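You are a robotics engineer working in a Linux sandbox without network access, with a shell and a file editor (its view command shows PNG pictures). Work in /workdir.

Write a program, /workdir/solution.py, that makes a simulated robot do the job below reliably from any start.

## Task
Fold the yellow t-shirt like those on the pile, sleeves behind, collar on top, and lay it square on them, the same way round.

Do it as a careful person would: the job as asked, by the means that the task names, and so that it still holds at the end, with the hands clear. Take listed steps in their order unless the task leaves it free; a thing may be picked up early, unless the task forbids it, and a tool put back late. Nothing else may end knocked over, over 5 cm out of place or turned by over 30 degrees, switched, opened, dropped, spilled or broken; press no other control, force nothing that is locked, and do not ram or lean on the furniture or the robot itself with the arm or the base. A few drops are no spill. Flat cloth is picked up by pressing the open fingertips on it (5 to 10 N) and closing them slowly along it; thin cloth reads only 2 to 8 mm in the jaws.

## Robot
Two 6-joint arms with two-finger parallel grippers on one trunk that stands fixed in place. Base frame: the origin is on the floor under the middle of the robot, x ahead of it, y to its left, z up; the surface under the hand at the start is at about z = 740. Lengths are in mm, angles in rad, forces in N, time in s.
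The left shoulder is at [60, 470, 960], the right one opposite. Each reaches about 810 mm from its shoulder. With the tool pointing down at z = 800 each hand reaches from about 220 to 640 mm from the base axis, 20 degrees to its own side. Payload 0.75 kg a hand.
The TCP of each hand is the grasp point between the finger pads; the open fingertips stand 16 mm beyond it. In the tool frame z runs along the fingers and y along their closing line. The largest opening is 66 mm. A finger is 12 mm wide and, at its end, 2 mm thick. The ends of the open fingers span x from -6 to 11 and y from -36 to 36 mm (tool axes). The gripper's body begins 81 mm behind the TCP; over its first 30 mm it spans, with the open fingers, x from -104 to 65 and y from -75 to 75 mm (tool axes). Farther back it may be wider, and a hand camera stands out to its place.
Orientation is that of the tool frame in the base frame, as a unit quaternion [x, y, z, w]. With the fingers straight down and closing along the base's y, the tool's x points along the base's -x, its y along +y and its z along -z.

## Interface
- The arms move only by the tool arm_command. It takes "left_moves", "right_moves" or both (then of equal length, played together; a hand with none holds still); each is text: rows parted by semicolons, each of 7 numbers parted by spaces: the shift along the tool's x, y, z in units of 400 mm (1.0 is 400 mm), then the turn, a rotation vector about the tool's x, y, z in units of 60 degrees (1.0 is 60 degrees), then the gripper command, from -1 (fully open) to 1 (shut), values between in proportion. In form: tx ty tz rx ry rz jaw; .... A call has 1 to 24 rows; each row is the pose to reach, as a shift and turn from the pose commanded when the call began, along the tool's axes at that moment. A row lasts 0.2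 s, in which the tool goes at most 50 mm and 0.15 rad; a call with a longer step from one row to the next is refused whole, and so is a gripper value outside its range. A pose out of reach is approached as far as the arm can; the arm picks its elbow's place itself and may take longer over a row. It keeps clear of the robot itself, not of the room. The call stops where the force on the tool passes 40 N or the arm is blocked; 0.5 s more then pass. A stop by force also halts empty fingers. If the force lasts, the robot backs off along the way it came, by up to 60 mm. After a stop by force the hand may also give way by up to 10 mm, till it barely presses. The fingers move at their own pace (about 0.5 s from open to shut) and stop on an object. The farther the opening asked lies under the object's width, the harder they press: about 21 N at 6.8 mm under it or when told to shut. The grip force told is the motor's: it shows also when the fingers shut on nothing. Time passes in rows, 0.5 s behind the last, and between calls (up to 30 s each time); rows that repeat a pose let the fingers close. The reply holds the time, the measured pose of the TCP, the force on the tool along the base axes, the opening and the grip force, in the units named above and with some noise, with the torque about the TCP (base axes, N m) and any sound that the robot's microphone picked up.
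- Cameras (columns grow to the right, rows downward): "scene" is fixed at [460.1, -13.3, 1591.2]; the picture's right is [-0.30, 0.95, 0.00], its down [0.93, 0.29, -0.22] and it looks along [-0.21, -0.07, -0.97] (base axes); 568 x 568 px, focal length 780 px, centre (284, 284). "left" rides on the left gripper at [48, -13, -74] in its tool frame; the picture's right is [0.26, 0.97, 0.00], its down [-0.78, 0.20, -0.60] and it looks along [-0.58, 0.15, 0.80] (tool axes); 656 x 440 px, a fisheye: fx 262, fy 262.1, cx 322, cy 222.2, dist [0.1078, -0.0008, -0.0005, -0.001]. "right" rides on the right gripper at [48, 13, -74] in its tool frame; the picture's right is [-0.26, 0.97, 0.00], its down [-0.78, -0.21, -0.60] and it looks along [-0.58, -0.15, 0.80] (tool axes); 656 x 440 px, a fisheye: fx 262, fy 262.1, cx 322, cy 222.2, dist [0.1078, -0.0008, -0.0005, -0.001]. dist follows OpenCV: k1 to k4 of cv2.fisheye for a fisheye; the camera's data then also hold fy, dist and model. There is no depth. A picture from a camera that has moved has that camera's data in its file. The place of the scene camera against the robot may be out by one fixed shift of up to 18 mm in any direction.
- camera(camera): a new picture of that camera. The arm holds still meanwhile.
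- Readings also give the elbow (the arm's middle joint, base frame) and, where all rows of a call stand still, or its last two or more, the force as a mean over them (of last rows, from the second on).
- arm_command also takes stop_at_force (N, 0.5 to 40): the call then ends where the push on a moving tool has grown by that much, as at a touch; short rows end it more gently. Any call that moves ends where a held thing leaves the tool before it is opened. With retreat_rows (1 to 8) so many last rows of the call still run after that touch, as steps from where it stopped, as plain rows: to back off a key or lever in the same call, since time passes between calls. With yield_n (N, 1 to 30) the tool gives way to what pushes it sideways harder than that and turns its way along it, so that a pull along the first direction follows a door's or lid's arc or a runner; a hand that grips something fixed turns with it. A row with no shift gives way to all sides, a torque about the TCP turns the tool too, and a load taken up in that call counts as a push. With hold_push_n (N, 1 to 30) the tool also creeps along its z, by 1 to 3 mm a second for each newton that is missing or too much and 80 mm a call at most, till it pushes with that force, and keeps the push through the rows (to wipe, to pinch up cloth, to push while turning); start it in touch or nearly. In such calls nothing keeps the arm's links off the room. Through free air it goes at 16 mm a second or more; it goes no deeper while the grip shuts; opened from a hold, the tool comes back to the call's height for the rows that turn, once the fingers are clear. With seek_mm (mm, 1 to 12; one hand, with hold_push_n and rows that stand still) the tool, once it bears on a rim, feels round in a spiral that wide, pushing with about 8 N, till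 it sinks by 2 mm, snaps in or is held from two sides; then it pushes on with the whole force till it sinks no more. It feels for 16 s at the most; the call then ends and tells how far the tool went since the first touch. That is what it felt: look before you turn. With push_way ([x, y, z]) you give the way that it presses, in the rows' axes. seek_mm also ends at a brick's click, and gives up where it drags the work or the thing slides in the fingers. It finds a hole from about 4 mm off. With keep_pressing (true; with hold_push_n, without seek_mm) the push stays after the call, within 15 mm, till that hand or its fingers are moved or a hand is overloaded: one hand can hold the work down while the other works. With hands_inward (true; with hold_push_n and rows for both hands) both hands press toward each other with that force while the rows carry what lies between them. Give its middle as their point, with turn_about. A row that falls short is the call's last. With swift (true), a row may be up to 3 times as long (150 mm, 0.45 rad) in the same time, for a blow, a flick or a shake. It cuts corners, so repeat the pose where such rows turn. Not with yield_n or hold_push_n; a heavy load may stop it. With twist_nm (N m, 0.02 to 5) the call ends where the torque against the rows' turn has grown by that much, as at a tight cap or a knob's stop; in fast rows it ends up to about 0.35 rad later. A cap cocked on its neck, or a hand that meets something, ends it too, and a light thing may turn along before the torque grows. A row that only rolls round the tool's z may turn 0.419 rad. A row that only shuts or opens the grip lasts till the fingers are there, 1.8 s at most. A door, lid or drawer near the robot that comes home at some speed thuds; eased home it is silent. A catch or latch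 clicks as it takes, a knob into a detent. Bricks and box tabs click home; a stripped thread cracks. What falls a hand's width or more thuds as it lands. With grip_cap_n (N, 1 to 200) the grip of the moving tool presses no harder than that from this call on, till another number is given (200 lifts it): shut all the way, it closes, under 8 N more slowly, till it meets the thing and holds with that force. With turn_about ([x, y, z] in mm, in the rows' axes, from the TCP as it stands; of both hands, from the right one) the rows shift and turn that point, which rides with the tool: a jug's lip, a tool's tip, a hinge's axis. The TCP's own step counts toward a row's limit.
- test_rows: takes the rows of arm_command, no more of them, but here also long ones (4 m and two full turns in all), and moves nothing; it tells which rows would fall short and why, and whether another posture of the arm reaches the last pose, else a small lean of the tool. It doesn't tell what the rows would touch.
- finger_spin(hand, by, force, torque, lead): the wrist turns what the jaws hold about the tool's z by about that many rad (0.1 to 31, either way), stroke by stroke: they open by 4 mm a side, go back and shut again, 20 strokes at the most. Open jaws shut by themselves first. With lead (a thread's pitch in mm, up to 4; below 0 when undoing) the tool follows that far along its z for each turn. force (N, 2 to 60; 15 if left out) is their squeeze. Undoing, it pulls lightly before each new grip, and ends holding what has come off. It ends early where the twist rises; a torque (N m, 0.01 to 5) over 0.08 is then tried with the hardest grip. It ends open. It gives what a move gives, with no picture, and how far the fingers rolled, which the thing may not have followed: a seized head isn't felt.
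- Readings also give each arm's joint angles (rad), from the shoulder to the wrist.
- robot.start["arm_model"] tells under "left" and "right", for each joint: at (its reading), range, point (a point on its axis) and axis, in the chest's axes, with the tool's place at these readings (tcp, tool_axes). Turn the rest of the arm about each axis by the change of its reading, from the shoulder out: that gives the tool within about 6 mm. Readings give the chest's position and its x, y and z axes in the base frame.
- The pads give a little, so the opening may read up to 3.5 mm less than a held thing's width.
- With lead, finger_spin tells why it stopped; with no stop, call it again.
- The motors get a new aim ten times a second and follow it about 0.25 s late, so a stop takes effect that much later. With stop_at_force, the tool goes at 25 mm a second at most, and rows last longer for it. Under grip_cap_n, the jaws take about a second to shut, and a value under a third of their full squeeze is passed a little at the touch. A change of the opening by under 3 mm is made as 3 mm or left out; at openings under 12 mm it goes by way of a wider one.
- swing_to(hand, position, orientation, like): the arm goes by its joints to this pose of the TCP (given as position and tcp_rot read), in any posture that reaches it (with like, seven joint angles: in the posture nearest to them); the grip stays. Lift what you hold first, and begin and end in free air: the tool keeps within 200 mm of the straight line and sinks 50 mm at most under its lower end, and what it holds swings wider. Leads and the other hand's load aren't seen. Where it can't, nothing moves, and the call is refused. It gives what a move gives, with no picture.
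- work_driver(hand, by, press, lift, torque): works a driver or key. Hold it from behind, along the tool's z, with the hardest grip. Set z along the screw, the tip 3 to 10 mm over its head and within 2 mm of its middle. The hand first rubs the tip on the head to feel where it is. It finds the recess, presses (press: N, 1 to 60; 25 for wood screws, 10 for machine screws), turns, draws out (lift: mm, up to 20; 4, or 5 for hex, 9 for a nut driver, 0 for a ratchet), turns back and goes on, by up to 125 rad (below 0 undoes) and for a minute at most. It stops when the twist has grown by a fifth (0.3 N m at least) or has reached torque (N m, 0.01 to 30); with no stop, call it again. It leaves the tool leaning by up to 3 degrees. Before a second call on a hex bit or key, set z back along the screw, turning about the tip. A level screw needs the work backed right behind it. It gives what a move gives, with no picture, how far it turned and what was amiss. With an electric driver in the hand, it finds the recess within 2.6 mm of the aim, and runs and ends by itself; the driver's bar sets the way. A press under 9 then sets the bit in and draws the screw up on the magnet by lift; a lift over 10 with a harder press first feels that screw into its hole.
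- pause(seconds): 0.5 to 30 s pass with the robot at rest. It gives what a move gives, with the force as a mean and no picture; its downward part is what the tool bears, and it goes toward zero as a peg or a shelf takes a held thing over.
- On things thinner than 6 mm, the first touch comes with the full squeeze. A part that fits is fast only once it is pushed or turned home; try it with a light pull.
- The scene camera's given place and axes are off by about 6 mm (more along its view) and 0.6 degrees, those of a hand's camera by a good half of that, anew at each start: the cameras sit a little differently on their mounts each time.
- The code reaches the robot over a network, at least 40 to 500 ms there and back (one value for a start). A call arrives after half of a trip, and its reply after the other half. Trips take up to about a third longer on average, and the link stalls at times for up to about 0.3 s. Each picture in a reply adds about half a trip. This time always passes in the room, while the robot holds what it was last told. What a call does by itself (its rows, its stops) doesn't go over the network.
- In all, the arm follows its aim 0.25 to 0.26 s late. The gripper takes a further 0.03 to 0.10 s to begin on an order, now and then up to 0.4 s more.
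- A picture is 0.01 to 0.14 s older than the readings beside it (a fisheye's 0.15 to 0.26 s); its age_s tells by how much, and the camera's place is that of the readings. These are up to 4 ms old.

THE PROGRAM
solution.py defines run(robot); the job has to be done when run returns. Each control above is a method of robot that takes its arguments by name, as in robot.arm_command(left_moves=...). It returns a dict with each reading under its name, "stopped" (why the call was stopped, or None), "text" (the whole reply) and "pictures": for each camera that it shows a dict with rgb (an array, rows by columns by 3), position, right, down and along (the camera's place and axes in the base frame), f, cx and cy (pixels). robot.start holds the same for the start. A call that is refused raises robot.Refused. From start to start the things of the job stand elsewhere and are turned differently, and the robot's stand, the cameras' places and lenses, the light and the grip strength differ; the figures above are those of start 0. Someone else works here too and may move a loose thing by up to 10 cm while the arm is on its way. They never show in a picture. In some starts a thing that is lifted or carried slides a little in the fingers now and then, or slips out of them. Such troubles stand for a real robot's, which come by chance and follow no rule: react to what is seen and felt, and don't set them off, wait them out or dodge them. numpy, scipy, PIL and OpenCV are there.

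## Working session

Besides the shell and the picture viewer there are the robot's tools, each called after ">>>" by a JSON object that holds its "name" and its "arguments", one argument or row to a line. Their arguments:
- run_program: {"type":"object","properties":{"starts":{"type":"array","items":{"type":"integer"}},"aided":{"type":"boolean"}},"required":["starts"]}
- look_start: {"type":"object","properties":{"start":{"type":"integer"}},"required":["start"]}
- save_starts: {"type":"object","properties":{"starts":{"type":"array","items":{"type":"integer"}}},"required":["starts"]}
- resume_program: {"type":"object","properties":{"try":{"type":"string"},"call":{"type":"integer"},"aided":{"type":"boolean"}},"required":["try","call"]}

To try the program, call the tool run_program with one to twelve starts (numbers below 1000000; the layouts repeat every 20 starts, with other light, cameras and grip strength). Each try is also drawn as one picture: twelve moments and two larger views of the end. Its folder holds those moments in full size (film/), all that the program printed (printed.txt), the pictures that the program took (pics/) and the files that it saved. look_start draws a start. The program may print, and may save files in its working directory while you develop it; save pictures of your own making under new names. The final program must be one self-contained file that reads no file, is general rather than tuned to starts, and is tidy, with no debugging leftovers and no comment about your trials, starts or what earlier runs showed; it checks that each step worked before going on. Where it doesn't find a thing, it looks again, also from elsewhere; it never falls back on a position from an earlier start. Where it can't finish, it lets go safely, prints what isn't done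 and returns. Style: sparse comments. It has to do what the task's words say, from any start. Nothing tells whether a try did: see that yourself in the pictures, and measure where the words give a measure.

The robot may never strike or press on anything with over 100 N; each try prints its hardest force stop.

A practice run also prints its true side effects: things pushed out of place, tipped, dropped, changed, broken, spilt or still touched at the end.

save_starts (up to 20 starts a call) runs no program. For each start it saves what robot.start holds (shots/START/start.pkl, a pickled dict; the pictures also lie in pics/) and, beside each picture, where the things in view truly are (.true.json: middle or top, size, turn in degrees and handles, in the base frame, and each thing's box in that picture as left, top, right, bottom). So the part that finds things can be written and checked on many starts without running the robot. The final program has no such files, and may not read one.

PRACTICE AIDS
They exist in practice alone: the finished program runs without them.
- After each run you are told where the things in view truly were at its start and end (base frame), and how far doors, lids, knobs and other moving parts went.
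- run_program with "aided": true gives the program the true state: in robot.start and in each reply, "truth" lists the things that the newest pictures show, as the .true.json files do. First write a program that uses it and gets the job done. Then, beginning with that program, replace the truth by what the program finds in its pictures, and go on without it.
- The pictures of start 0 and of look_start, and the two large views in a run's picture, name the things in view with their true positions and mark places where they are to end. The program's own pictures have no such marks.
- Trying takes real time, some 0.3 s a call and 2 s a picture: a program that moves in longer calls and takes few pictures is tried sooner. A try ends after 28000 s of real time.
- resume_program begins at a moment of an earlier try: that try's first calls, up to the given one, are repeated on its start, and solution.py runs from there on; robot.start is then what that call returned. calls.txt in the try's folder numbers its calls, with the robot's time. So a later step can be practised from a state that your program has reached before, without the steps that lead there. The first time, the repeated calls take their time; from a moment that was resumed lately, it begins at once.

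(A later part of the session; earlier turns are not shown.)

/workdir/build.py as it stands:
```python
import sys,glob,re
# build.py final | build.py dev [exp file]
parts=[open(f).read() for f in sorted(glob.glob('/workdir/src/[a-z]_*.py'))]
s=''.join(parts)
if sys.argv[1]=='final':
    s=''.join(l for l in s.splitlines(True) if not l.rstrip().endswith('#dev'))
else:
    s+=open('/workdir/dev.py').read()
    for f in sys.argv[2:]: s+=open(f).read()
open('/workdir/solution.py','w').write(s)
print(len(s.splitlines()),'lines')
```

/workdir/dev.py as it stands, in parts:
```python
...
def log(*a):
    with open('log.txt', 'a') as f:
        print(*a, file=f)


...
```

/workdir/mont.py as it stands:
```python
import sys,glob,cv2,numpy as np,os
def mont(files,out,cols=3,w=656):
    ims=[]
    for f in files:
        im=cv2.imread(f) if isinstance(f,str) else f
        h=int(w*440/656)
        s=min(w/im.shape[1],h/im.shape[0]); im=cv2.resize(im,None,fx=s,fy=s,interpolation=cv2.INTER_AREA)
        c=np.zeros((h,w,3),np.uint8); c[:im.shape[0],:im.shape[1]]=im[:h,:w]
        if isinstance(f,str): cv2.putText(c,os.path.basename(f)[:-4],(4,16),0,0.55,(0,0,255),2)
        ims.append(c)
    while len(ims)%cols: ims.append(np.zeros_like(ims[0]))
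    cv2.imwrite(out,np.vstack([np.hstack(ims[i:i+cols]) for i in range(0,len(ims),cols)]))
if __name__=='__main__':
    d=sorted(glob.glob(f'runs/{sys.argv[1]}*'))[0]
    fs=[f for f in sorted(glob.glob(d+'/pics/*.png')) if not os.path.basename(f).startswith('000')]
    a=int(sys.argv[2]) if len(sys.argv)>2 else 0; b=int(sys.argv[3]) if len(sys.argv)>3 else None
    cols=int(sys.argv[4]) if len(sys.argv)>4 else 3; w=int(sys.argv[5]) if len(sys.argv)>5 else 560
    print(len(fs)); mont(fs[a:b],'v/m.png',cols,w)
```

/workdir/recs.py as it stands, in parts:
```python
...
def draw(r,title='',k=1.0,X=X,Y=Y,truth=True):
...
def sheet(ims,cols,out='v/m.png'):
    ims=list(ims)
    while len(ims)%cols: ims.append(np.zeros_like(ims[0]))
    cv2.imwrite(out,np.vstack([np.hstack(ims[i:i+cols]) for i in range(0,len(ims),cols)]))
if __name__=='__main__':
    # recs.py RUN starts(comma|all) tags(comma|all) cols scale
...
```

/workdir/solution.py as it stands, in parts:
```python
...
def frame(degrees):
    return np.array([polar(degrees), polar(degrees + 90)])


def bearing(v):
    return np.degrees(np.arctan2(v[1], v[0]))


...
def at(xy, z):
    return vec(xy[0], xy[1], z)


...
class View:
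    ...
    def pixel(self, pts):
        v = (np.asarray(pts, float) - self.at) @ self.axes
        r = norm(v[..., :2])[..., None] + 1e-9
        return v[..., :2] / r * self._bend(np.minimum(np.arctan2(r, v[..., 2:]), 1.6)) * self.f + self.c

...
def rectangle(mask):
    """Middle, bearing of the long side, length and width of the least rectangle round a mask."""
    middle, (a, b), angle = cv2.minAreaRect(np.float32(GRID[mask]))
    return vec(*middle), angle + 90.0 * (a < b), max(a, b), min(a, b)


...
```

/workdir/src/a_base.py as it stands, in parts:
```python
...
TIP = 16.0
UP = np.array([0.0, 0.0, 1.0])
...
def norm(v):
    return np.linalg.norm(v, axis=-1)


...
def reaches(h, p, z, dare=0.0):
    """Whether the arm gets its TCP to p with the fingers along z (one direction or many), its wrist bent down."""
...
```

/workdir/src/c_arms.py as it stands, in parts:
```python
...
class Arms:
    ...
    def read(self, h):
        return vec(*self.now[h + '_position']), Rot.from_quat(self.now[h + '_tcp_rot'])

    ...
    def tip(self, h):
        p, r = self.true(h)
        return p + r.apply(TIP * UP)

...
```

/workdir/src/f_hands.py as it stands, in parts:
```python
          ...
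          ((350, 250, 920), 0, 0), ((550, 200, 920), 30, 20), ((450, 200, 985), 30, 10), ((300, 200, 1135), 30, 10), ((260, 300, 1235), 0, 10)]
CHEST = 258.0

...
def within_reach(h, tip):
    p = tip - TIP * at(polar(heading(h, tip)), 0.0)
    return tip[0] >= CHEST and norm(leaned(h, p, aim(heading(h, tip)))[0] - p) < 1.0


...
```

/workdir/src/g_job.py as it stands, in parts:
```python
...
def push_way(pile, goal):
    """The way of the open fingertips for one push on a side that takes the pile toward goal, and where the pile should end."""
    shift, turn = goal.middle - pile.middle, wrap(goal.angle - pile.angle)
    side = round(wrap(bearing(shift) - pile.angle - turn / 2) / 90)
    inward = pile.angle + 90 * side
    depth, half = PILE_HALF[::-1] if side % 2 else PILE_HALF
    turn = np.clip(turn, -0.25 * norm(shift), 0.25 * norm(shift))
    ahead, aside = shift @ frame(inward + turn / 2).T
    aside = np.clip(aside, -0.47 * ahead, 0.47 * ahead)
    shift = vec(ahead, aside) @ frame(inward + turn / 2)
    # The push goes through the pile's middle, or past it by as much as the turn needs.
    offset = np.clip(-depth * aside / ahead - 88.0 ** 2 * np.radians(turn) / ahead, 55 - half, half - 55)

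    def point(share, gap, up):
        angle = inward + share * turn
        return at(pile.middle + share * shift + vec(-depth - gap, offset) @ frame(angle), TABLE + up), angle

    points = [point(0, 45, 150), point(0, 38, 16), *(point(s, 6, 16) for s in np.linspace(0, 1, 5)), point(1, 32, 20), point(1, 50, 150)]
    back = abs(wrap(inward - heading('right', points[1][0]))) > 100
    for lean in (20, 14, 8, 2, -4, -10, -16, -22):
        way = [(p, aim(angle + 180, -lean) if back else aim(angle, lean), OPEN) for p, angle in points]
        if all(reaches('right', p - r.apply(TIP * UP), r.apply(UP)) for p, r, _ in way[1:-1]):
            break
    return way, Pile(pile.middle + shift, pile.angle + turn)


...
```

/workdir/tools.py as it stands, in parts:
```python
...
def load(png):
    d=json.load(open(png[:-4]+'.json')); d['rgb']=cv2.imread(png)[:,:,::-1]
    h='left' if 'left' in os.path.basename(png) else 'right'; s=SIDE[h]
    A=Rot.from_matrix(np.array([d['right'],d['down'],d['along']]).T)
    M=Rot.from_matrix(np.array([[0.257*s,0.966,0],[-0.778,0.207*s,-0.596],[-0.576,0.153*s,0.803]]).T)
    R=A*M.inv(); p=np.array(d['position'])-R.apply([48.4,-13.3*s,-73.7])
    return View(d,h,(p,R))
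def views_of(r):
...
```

```bash
cd /workdir; cut -c1-230 runs/025_start12/log.txt | head -30
```

```text
right -200 756 0 0 last ok 205 right hand would fall short: row 1 (row 1: the arm would meet the robot's body; short by 18.0 mm and 0.0 rad; no clear posture reaches the last pose from here; 
right -200 756 0 15 last ok 265 right hand would fall short: row 1 (row 1: the arm would meet the robot's body; short by 4.0 mm and 0.0 rad; no clear posture reaches the last pose from here; i
right -200 756 0 -12 last ok 190 right hand would fall short: row 1 (row 1: the arm would meet the robot's body; short by 19.0 mm and 0.017 rad; no clear posture reaches the last pose from here
right -330 756 0 0 last ok 205 right hand would fall short: row 1 (row 1: the arm would meet the robot's body; short by 21.0 mm and 0.0 rad; no clear posture reaches the last pose from here; 
right -330 756 0 15 last ok 250 right hand would fall short: row 1 (row 1: the arm would meet the robot's body; short by 6.0 mm and 0.0 rad; no clear posture reaches the last pose from here; i
right -60 750 90 0 last ok 235 right hand would fall short: row 1 (row 1: the arm would meet the robot's body; short by 39.0 mm and 0.227 rad; no clear posture reaches the last pose from here
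right -60 750 90 25 last ok 250 right hand would fall short: row 1 (row 1: the arm would meet the robot's body; short by 5.0 mm and 0.035 rad; no clear posture reaches the last pose from here;
right -200 756 90 0 last ok 235 right hand would fall short: row 1 (row 1: the arm would meet the robot's body; short by 26.0 mm and 0.209 rad; no clear posture reaches the last pose from here
left 330 750 -90 0 last ok 235 left hand would fall short: row 1 (row 1: the arm would meet the robot's body; short by 31.0 mm and 0.244 rad; no clear posture reaches the last pose from here;
left 330 750 0 0 last ok 205 left hand would fall short: row 1 (row 1: the arm would meet the robot's body; short by 21.0 mm and 0.0 rad; no clear posture reaches the last pose from here; i
left 330 750 90 0 last ok 235 left hand would fall short: row 1 (row 1: the arm would meet the robot's body; short by 31.0 mm and 0.244 rad; no clear posture reaches the last pose from here;
left 330 1130 -90 0 all ok
right -100 1130 90 0 all ok
left -150 800 100 -25 last ok 235 left hand would fall short: row 1 (row 1: the arm would meet the robot's body; short by 22.0 mm and 0.087 rad; no clear posture reaches the last pose from here;
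right -300 800 120 35 last ok 220 right hand would fall short: row 1 (row 1: the arm would meet the robot's body; short by 11.0 mm and 0.14 rad; no clear posture reaches the last pose from here;
right 130 750 30 40 last ok 295 right hand would fall short: row 1 (row 1: the arm would meet the robot's body; short by 13.0 mm and 0.035 rad; no clear posture reaches the last pose from here
```

```bash
cd /workdir; python - <<'E'
s=open('src/f_hands.py').read()
s=s.replace("    return tip[0] >= CHEST and norm(","    return tip[0] >= CHEST - 25 and norm(")
s=s.replace("CHEST = 258.0","CHEST = 255.0")
open('src/f_hands.py','w').write(s)
s=open('src/g_job.py').read()
s=s.replace("if all(reaches('right', p - r.apply(TIP * UP), r.apply(UP)) for p, r, _ in way[1:-1]):",
"if all(reaches('right', p - r.apply(TIP * UP), r.apply(UP)) and p[0] - 230 * r.apply(UP)[0] > 212 for p, r, _ in way[1:-1]):")
open('src/g_job.py','w').write(s)
E
python build.py dev; python dry.py 476 -235 7; grep -v " own " /tmp/mock/log.txt | grep -E "push|SHORT|laid|TROUB" | cut -c1-130 | head -30
```

```text
1088 lines
230.79999999999993 86
push [ 520. -116.  756.] [ 498. -218.  756.] z [-0.01  0.07 -1.  ] turn -7
[94.4 3s] laid 571 room [345.0, 380.0] | l [573 408 748] d[0 0 0] F[0 0 0] w4.0 | r [ 649 -140  748] d[0 0 0] F[-1  0  0] w4.0
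[116.8 3s] laid 402 room [465.0, 415.0] | l [282 314 748] d[0 0 0] F[0 0 0] w4.0 | r [282 -70 748] d[0 0 0] F[-1  0  0] w4.0
[139.6 4s] laid 402 room [465.0, 415.0] | l [282 314 748] d[0 0 0] F[0 0 0] w4.0 | r [282 -70 748] d[0 0 0] F[-1  0  0] w4.0
[160.0 4s] laid 438 room [345.0, 405.0] | l [577 326 748] d[0 0 0] F[0 0 0] w4.0 | r [634 -90 748] d[0 0 0] F[-1  0  0] w4.0
push [ 479. -444.  756.] [ 455. -327.  756.] z [ 0.    0.34 -0.94] turn 8
push [ 267. -197.  756.] [ 344. -209.  756.] z [ 0.03  0.   -1.  ] turn -1
```

>>> {"name": "run_program", "arguments": {
  "starts": [0,1,3,4,5,7,8,10,12,13,17,18],
  "aided": true
}}

```text
start 0: the program ran to its end; ended at 339 s after 194 calls; force stops 0; side effects: none; picture: runs/026_start0/film.png
truly, at the start (base frame, mm): yellow t-shirt middle [479.0, -2.0, 775.0], its own corners (two of the hem, then the upper outer ends) [[399.0, -7.0, 742.0], [472.0, 20.0, 741.0], [508.0, -98.0, 741.0], [410.0, 63.0, 743.0]], the middle of its top edge [578.0, -42.0, 742.0], 17% lying open
truly, at the end (base frame, mm): yellow t-shirt middle [541.0, 81.0, 752.0], its own corners (two of the hem, then the upper outer ends) [[525.0, 229.0, 742.0], [541.0, 272.0, 751.0], [662.0, -38.0, 741.0], [463.0, 64.0, 741.0]], the middle of its top edge [537.0, -80.0, 748.0], 44% lying open

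start 1: the program ran to its end; ended at 333 s after 168 calls; force stops 0; side effects: none; picture: runs/026_start1/film.png
truly, at the start (base frame, mm): yellow t-shirt middle [465.0, -5.0, 775.0], its own corners (two of the hem, then the upper outer ends) [[389.0, -34.0, 742.0], [452.0, 14.0, 741.0], [520.0, -89.0, 741.0], [380.0, 37.0, 743.0]], the middle of its top edge [571.0, -15.0, 742.0], 17% lying open; folded yellow t-shirt middle [398.0, -517.0, 771.0], turned -108.0 degrees; folded yellow t-shirt middle [407.0, -516.0, 750.0], turned -111.0 degrees
truly, at the end (base frame, mm): yellow t-shirt middle [500.0, 110.0, 746.0], its own corners (two of the hem, then the upper outer ends) [[380.0, 130.0, 747.0], [563.0, 385.0, 759.0], [278.0, 214.0, 746.0], [645.0, -147.0, 748.0]], the middle of its top edge [401.0, -43.0, 742.0], 62% lying open

start 3: the program ran to its end; ended at 365 s after 195 calls; force stops 0; side effects: none; picture: runs/026_start3/film.png
truly, at the start (base frame, mm): yellow t-shirt middle [466.0, 107.0, 775.0], its own corners (two of the hem, then the upper outer ends) [[388.0, 126.0, 742.0], [466.0, 130.0, 741.0], [464.0, 6.0, 741.0], [421.0, 189.0, 743.0]], the middle of its top edge [548.0, 38.0, 742.0], 17% lying open; folded yellow t-shirt middle [399.0, -302.0, 771.0], turned -104.0 degrees; folded yellow t-shirt middle [409.0, -304.0, 750.0], turned -107.0 degrees
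truly, at the end (base frame, mm): yellow t-shirt middle [412.0, 124.0, 747.0], its own corners (two of the hem, then the upper outer ends) [[483.0, 388.0, 743.0], [281.0, 357.0, 742.0], [458.0, 6.0, 754.0], [459.0, 36.0, 743.0]], the middle of its top edge [441.0, -86.0, 742.0], 58% lying open

start 4: the program ran to its end; ended at 329 s after 189 calls; force stops 0; side effects: none; picture: runs/026_start4/film.png
truly, at the start (base frame, mm): yellow t-shirt middle [544.0, 57.0, 775.0], its own corners (two of the hem, then the upper outer ends) [[467.0, 81.0, 742.0], [545.0, 80.0, 741.0], [535.0, -43.0, 741.0], [504.0, 142.0, 743.0]], the middle of its top edge [621.0, -17.0, 742.0], 17% lying open; folded yellow t-shirt middle [466.0, -347.0, 771.0], turned -94.0 degrees; folded yellow t-shirt middle [475.0, -347.0, 750.0], turned -96.0 degrees
truly, at the end (base frame, mm): yellow t-shirt middle [434.0, -330.0, 797.0], its own corners (two of the hem, then the upper outer ends) [[545.0, -298.0, 788.0], [532.0, -420.0, 784.0], [489.0, -331.0, 792.0], [466.0, -308.0, 790.0]], the middle of its top edge [543.0, -351.0, 788.0], 28% lying open

start 5: the program ran to its end; ended at 411 s after 224 calls; force stops 1, the hardest at 40 N; side effects: none; picture: runs/026_start5/film.png
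truly, at the start (base frame, mm): yellow t-shirt middle [447.0, 14.0, 775.0], its own corners (two of the hem, then the upper outer ends) [[366.0, 9.0, 742.0], [439.0, 36.0, 741.0], [474.0, -82.0, 741.0], [378.0, 80.0, 743.0]], the middle of its top edge [545.0, -27.0, 742.0], 17% lying open; folded yellow t-shirt middle [479.0, -408.0, 771.0], turned -99.0 degrees; folded yellow t-shirt middle [489.0, -412.0, 750.0], turned -102.0 degrees
truly, at the end (base frame, mm): yellow t-shirt middle [451.0, -391.0, 793.0], its own corners (two of the hem, then the upper outer ends) [[532.0, -300.0, 763.0], [525.0, -509.0, 793.0], [512.0, -444.0, 794.0], [505.0, -364.0, 793.0]], the middle of its top edge [560.0, -425.0, 785.0], 31% lying open

start 7: the program ran to its end; ended at 317 s after 149 calls; force stops 0; side effects: none; picture: runs/026_start7/film.png
truly, at the start (base frame, mm): yellow t-shirt middle [430.0, -3.0, 775.0], its own corners (two of the hem, then the upper outer ends) [[350.0, -15.0, 742.0], [421.0, 18.0, 741.0], [465.0, -97.0, 741.0], [356.0, 56.0, 743.0]], the middle of its top edge [531.0, -36.0, 742.0], 17% lying open; folded yellow t-shirt middle [391.0, -498.0, 771.0], turned -81.0 degrees; folded yellow t-shirt middle [402.0, -486.0, 750.0], turned -84.0 degrees
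truly, at the end (base frame, mm): yellow t-shirt middle [368.0, -472.0, 788.0], its own corners (two of the hem, then the upper outer ends) [[459.0, -374.0, 756.0], [466.0, -569.0, 790.0], [432.0, -517.0, 788.0], [438.0, -393.0, 795.0]], the middle of its top edge [483.0, -480.0, 789.0], 32% lying open

start 8: the program ran to its end; ended at 400 s after 198 calls; force stops 0; side effects: none; picture: runs/026_start8/film.png
truly, at the start (base frame, mm): yellow t-shirt middle [528.0, 80.0, 775.0], its own corners (two of the hem, then the upper outer ends) [[450.0, 98.0, 742.0], [528.0, 103.0, 741.0], [527.0, -20.0, 741.0], [482.0, 162.0, 743.0]], the middle of its top edge [610.0, 12.0, 742.0], 17% lying open; folded yellow t-shirt middle [498.0, -317.0, 771.0], turned -96.0 degrees
truly, at the end (base frame, mm): yellow t-shirt middle [490.0, -289.0, 790.0], its own corners (two of the hem, then the upper outer ends) [[577.0, -213.0, 761.0], [577.0, -361.0, 784.0], [539.0, -347.0, 800.0], [585.0, -232.0, 793.0]], the middle of its top edge [598.0, -309.0, 783.0], 31% lying open

start 10: the program ran to its end; ended at 279 s after 138 calls; force stops 0; side effects: none; picture: runs/026_start10/film.png
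truly, at the start (base frame, mm): yellow t-shirt middle [401.0, -36.0, 775.0], its own corners (two of the hem, then the upper outer ends) [[323.0, -14.0, 742.0], [401.0, -13.0, 741.0], [395.0, -136.0, 741.0], [358.0, 48.0, 743.0]], the middle of its top edge [480.0, -107.0, 742.0], 17% lying open; folded yellow t-shirt middle [469.0, -354.0, 771.0], turned -71.0 degrees; folded yellow t-shirt middle [478.0, -341.0, 750.0], turned -74.0 degrees
truly, at the end (base frame, mm): yellow t-shirt middle [439.0, -329.0, 793.0], its own corners (two of the hem, then the upper outer ends) [[521.0, -235.0, 786.0], [564.0, -376.0, 792.0], [513.0, -379.0, 799.0], [467.0, -338.0, 791.0]], the middle of its top edge [541.0, -278.0, 784.0], 29% lying open

start 12: the program ran to its end; ended at 303 s after 147 calls; force stops 0; side effects: none; picture: runs/026_start12/film.png
truly, at the start (base frame, mm): yellow t-shirt middle [382.0, 55.0, 775.0], its own corners (two of the hem, then the upper outer ends) [[303.0, 35.0, 742.0], [370.0, 75.0, 741.0], [426.0, -35.0, 741.0], [302.0, 106.0, 743.0]], the middle of its top edge [485.0, 32.0, 742.0], 17% lying open; folded yellow t-shirt middle [476.0, -235.0, 771.0], turned -83.0 degrees; folded yellow t-shirt middle [488.0, -225.0, 750.0], turned -86.0 degrees
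truly, at the end (base frame, mm): yellow t-shirt middle [454.0, -227.0, 792.0], its own corners (two of the hem, then the upper outer ends) [[529.0, -123.0, 791.0], [575.0, -313.0, 797.0], [532.0, -258.0, 788.0], [501.0, -177.0, 796.0]], the middle of its top edge [570.0, -223.0, 789.0], 31% lying open

start 13: the program ran to its end; ended at 310 s after 164 calls; force stops 0; side effects: none; picture: runs/026_start13/film.png
truly, at the start (base frame, mm): yellow t-shirt middle [445.0, 217.0, 775.0], its own corners (two of the hem, then the upper outer ends) [[365.0, 218.0, 742.0], [440.0, 239.0, 741.0], [465.0, 119.0, 741.0], [382.0, 287.0, 743.0]], the middle of its top edge [540.0, 168.0, 742.0], 17% lying open; folded yellow t-shirt middle [425.0, -195.0, 771.0], turned -82.0 degrees; folded yellow t-shirt middle [437.0, -184.0, 750.0], turned -85.0 degrees
truly, at the end (base frame, mm): yellow t-shirt middle [402.0, -180.0, 791.0], its own corners (two of the hem, then the upper outer ends) [[481.0, -65.0, 743.0], [489.0, -254.0, 783.0], [474.0, -264.0, 799.0], [438.0, -167.0, 807.0]], the middle of its top edge [523.0, -169.0, 803.0], 31% lying open

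start 17: the program ran to its end; ended at 308 s after 162 calls; force stops 0; side effects: none; picture: runs/026_start17/film.png
truly, at the start (base frame, mm): yellow t-shirt middle [498.0, -98.0, 775.0], its own corners (two of the hem, then the upper outer ends) [[424.0, -66.0, 742.0], [502.0, -76.0, 741.0], [479.0, -197.0, 741.0], [467.0, -9.0, 743.0]], the middle of its top edge [566.0, -180.0, 742.0], 17% lying open; folded yellow t-shirt middle [395.0, -525.0, 771.0], turned -110.0 degrees; folded yellow t-shirt middle [405.0, -523.0, 750.0], turned -112.0 degrees
truly, at the end (base frame, mm): yellow t-shirt middle [378.0, -492.0, 795.0], its own corners (two of the hem, then the upper outer ends) [[517.0, -423.0, 743.0], [451.0, -615.0, 786.0], [409.0, -515.0, 800.0], [415.0, -507.0, 788.0]], the middle of its top edge [463.0, -528.0, 803.0], 28% lying open

start 18: the program ran to its end; ended at 283 s after 163 calls; force stops 0; side effects: none; picture: runs/026_start18/film.png
truly, at the start (base frame, mm): yellow t-shirt middle [444.0, 22.0, 775.0], its own corners (two of the hem, then the upper outer ends) [[364.0, 15.0, 742.0], [436.0, 44.0, 741.0], [475.0, -73.0, 741.0], [374.0, 86.0, 743.0]], the middle of its top edge [543.0, -16.0, 742.0], 17% lying open; folded yellow t-shirt middle [420.0, -462.0, 771.0], turned -115.0 degrees; folded yellow t-shirt middle [430.0, -457.0, 750.0], turned -118.0 degrees
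truly, at the end (base frame, mm): yellow t-shirt middle [385.0, -438.0, 796.0], its own corners (two of the hem, then the upper outer ends) [[519.0, -399.0, 796.0], [468.0, -555.0, 791.0], [430.0, -510.0, 792.0], [411.0, -427.0, 793.0]], the middle of its top edge [475.0, -473.0, 795.0], 27% lying open
```

```bash
cd /workdir; cp solution.py old/sol026.py; cat > ends.py <<'E'
import sys
from tools import *
import recs
# ends.py RUN: strip, pile before, pile with shirt (magnified top views), for each start
def top(r,c,ang,z,half=175,s=1.25,which=None):
    V=views_of(r); n=int(2*half/s)
    a,b=np.meshgrid(np.linspace(half,-half,n),np.linspace(half,-half,n),indexing='ij')
    P=c+np.dstack([a,b])@frame(ang); acc=np.zeros((n,n,3),np.float32); W=np.zeros((n,n),np.float32)
    for v in V:
        px=np.float32(v.pixel(np.dstack([P,np.full((n,n),z)])))
        w=cv2.remap(np.float32(v.clear),px,None,cv2.INTER_LINEAR)/(1+(norm(P-v.at[:2])/200)**10)
        acc+=cv2.remap(v.rgb,px,None,cv2.INTER_CUBIC)*w[...,None]; W+=w
    im=acc/(W[...,None]+1e-12); im=np.uint8(np.clip(im*200/np.percentile(im[...,0],90),0,255))[:,:,::-1].copy()
    return im
def rect_on(im,half=175,s=1.25,col=(255,0,0)):
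    cv2.rectangle(im,(int((half-107.5)/s),int((half-122)/s)),(int((half+107.5)/s),int((half+122)/s)),col,1); return im
if __name__=='__main__':
    ims=[]
    for d in sorted(glob.glob(f'runs/{sys.argv[1]}_*'),key=lambda d:int(d.split('start')[-1])):
        R=recs.load(d); tags=[r['tag'] for r in R]
        loaded=[i for i,r in enumerate(R) if r['tag']=='pile' and r.get('loaded', i>0 and 'strip' in tags[:i] and r['clock']-R[i-1]['clock']>17)]
        if not loaded: continue
        i=loaded[0]; j=max(k for k in range(i) if tags[k]=='pile') if 'pile' in tags[:i] else i
        q=R[j]['marks'][0]; c=q.mean(0); ang=bearing(q[0]-q[3])
        im=rect_on(top(R[i],c,ang,797)); cv2.putText(im,d.split('start')[-1],(3,15),0,0.5,(255,255,0),1); ims.append(im)
    recs.sheet(ims,5)
E
python ends.py 026; for d in runs/026_*; do echo "$d: $(grep -E 'look|TROUBLE|pile |ODD|MOVED' $d/log.txt | sed -E 's/^\[([0-9]+)[^]]*\] (look [0-9]+ )?([a-z0-9]+).*/\3/; s/^ +ODD.*/ODD/' | cut -c1-45 | tr '\n' ' ' | cut -c1-420)"; done
```

```text
runs/026_start0: pile [ 479. -420.] -14 open trail trail TROUBLE a place on the cloth is out of reach open trail trail open trail open trail trail open trail trail open TROUBLE late 
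runs/026_start1: pile [ 389. -514.] -17 open trail trail open trail trail open trail trail TROUBLE a place on the cloth is out of reach open trail trail open TROUBLE late 
runs/026_start10: pile [ 467. -351.] 18 open trail trail open open s3 strip pile pile pile 
runs/026_start12: pile [ 471. -232.] 7 pile open trail trail open open s3 strip pile pile pile 
runs/026_start13: pile [ 424. -187.] 7 pile open trail trail open open open s3 strip pile pile pile pile 
runs/026_start17: pile [ 394. -517.] -19 open trail trail TROUBLE a place on the cloth is out of reach open trail trail open open s3 strip pile pile pile 
runs/026_start18: pile [ 402. -466.] -25 open trail trail open open open s3 strip pile pile pile pile pile 
runs/026_start3: pile [ 389. -305.] -15 pile open trail trail open trail trail open trail trail open open s3 strip TROUBLE the sides did not fold straight pile 
runs/026_start4: pile [ 461. -340.] -4 open trail trail open trail open open open s3 strip pile pile pile pile pile 
runs/026_start5: pile [ 472. -403.] -10 open trail trail TROUBLE a place on the cloth is out of reach open ODD TROUBLE stopped in row 4 (left hand): the for ODD ODD ODD open ODD ODD ODD ODD ODD ODD ODD trail ODD ODD ODD ODD ODD ODD ODD ODD trail ODD ODD ODD ODD ODD ODD ODD ODD ODD ODD ODD ODD open ODD ODD ODD ODD ODD ODD trail ODD ODD ODD ODD ODD ODD ODD ODD ODD ODD ODD open ODD ODD ODD ODD ODD ODD ODD ODD open ODD ODD ODD ODD ODD OD
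runs/026_start7: pile [ 393. -489.] 9 open trail trail open open open s3 strip pile pile pile 
runs/026_start8: pile [ 487. -315.] -7 open trail trail open trail open open open s3 strip pile pile pile pile pile pile 
```

View /workdir/v/m.png

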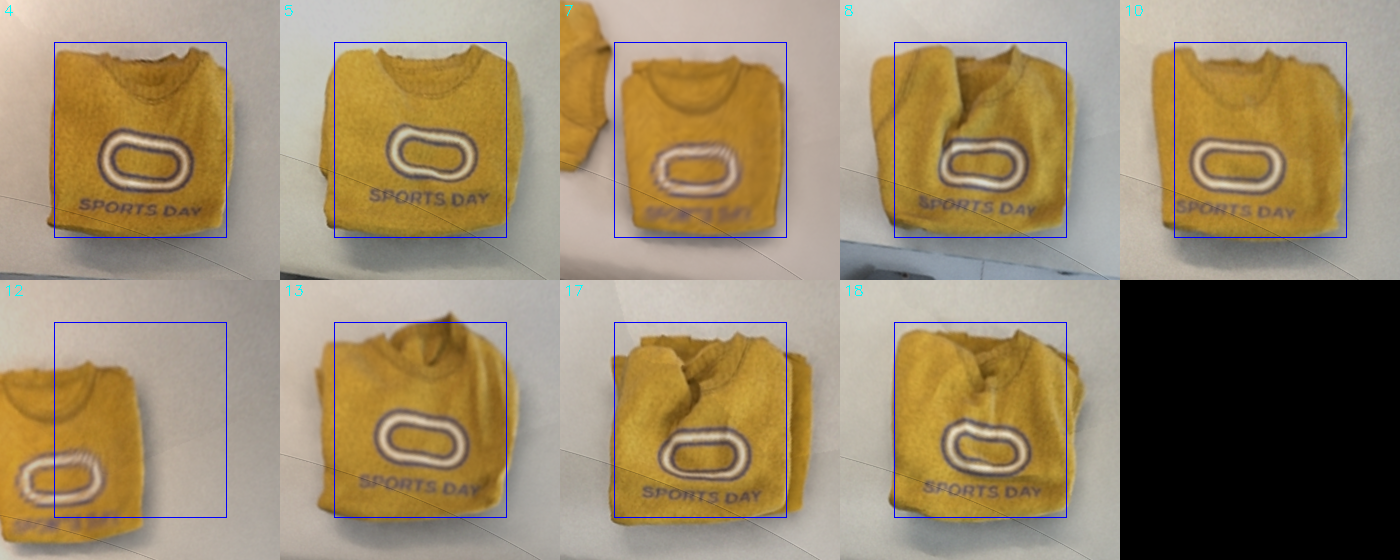

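```bash
cd /workdir
cat > stages.py <<'E'
import sys
from tools import *
import recs
from ends import top,rect_on
run=sys.argv[1]; want=sys.argv[2].split(',') if len(sys.argv)>2 else None
rows=[]
for d in sorted(glob.glob(f'runs/{run}_*'),key=lambda d:int(d.split('start')[-1])):
    n=d.split('start')[-1]
    if want and n not in want: continue
    R=recs.load(d); tags=[r['tag'] for r in R]
    if 'strip' not in tags: continue
    k=max(i for i,t in enumerate(tags) if t=='strip')
    ims=[recs.draw(R[i],n,1.45,X=(190,770),Y=(-210,440)) for i in (k-2,k-1,k)]
    drap=[float(l[1:].split()[0]) for l in open(d+'/log.txt') if '] draped' in l]
    last=np.zeros((280,280,3),np.uint8)
    if drap:
        i=min(i for i,r in enumerate(R) if r['clock']>drap[-1]); j=max([i for i in range(i) if tags[i]=='pile'] or [i])
        q=R[j]['marks'][0]; last=rect_on(top(R[i],q.mean(0),bearing(q[0]-q[3]),797))
    h=ims[0].shape[0]; rows.append(np.hstack(ims+[cv2.resize(last,(h,h))]))
cv2.imwrite('v/m.png',np.vstack(rows))
E
python stages.py 026 3,4,5,7,8
```

```text
(no output)
```

View /workdir/v/m.png

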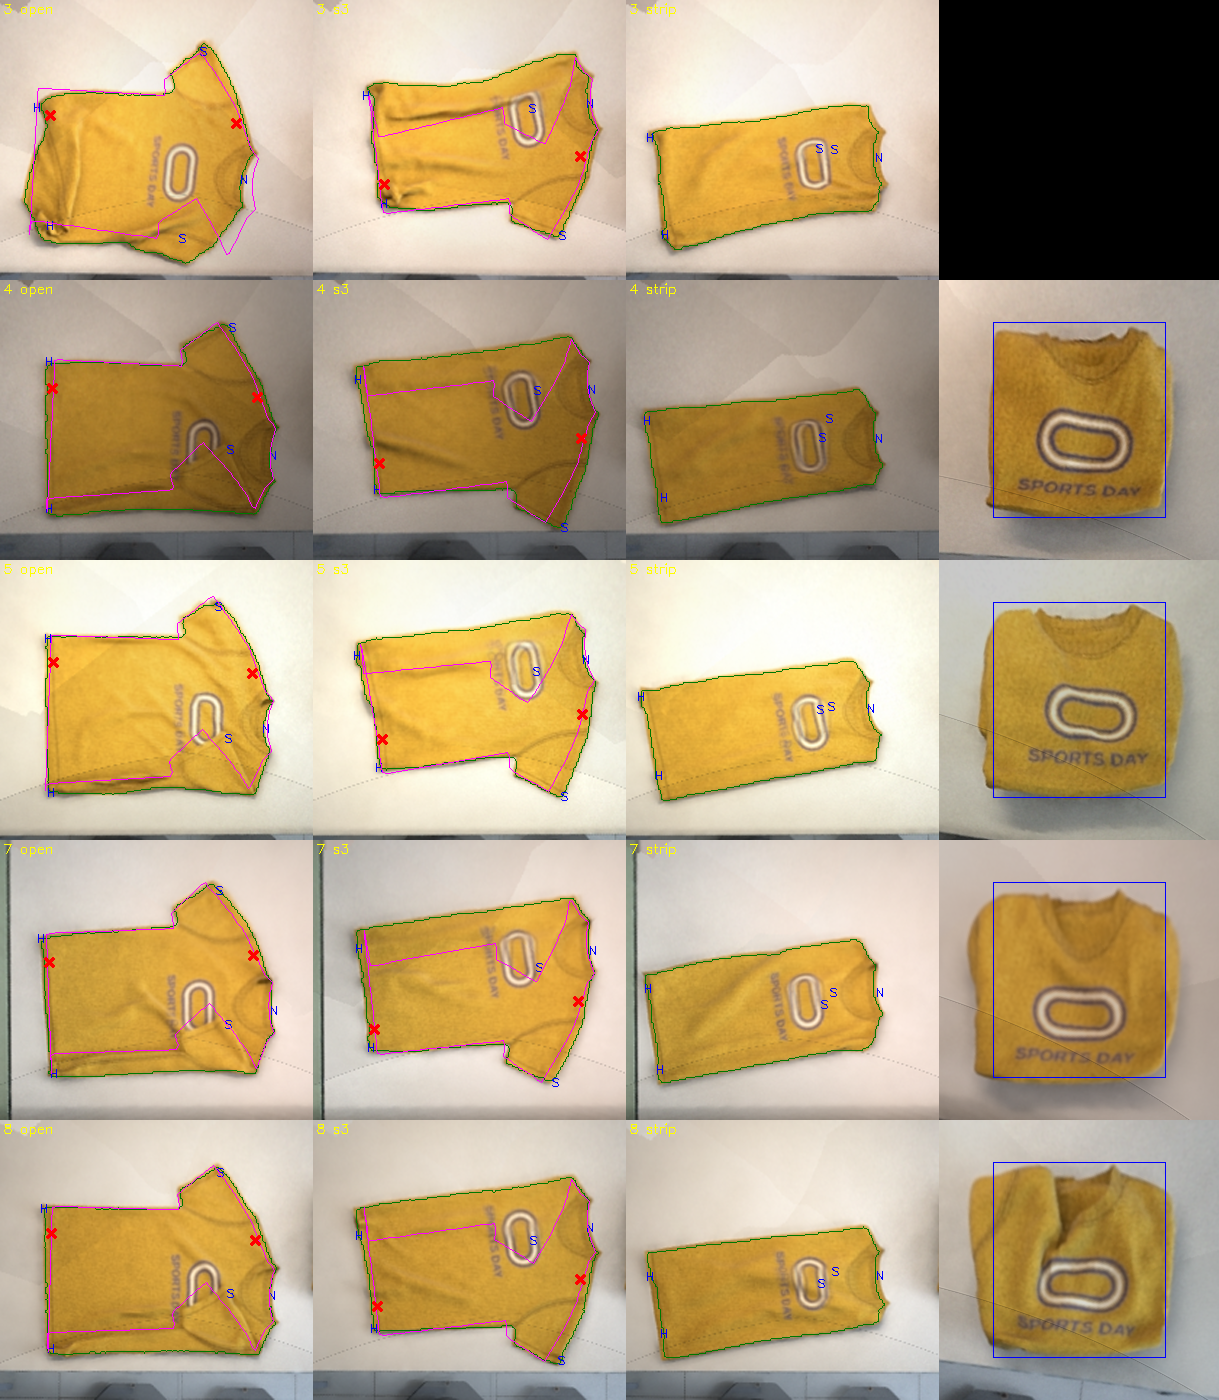

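```bash
cd /workdir && wc -l src/*.py
```

```text
  100 src/a_base.py
  144 src/b_cam.py
  127 src/c_arms.py
   65 src/d_map.py
  116 src/e_shape.py
  148 src/f_hands.py
  311 src/g_job.py
 1011 total
```

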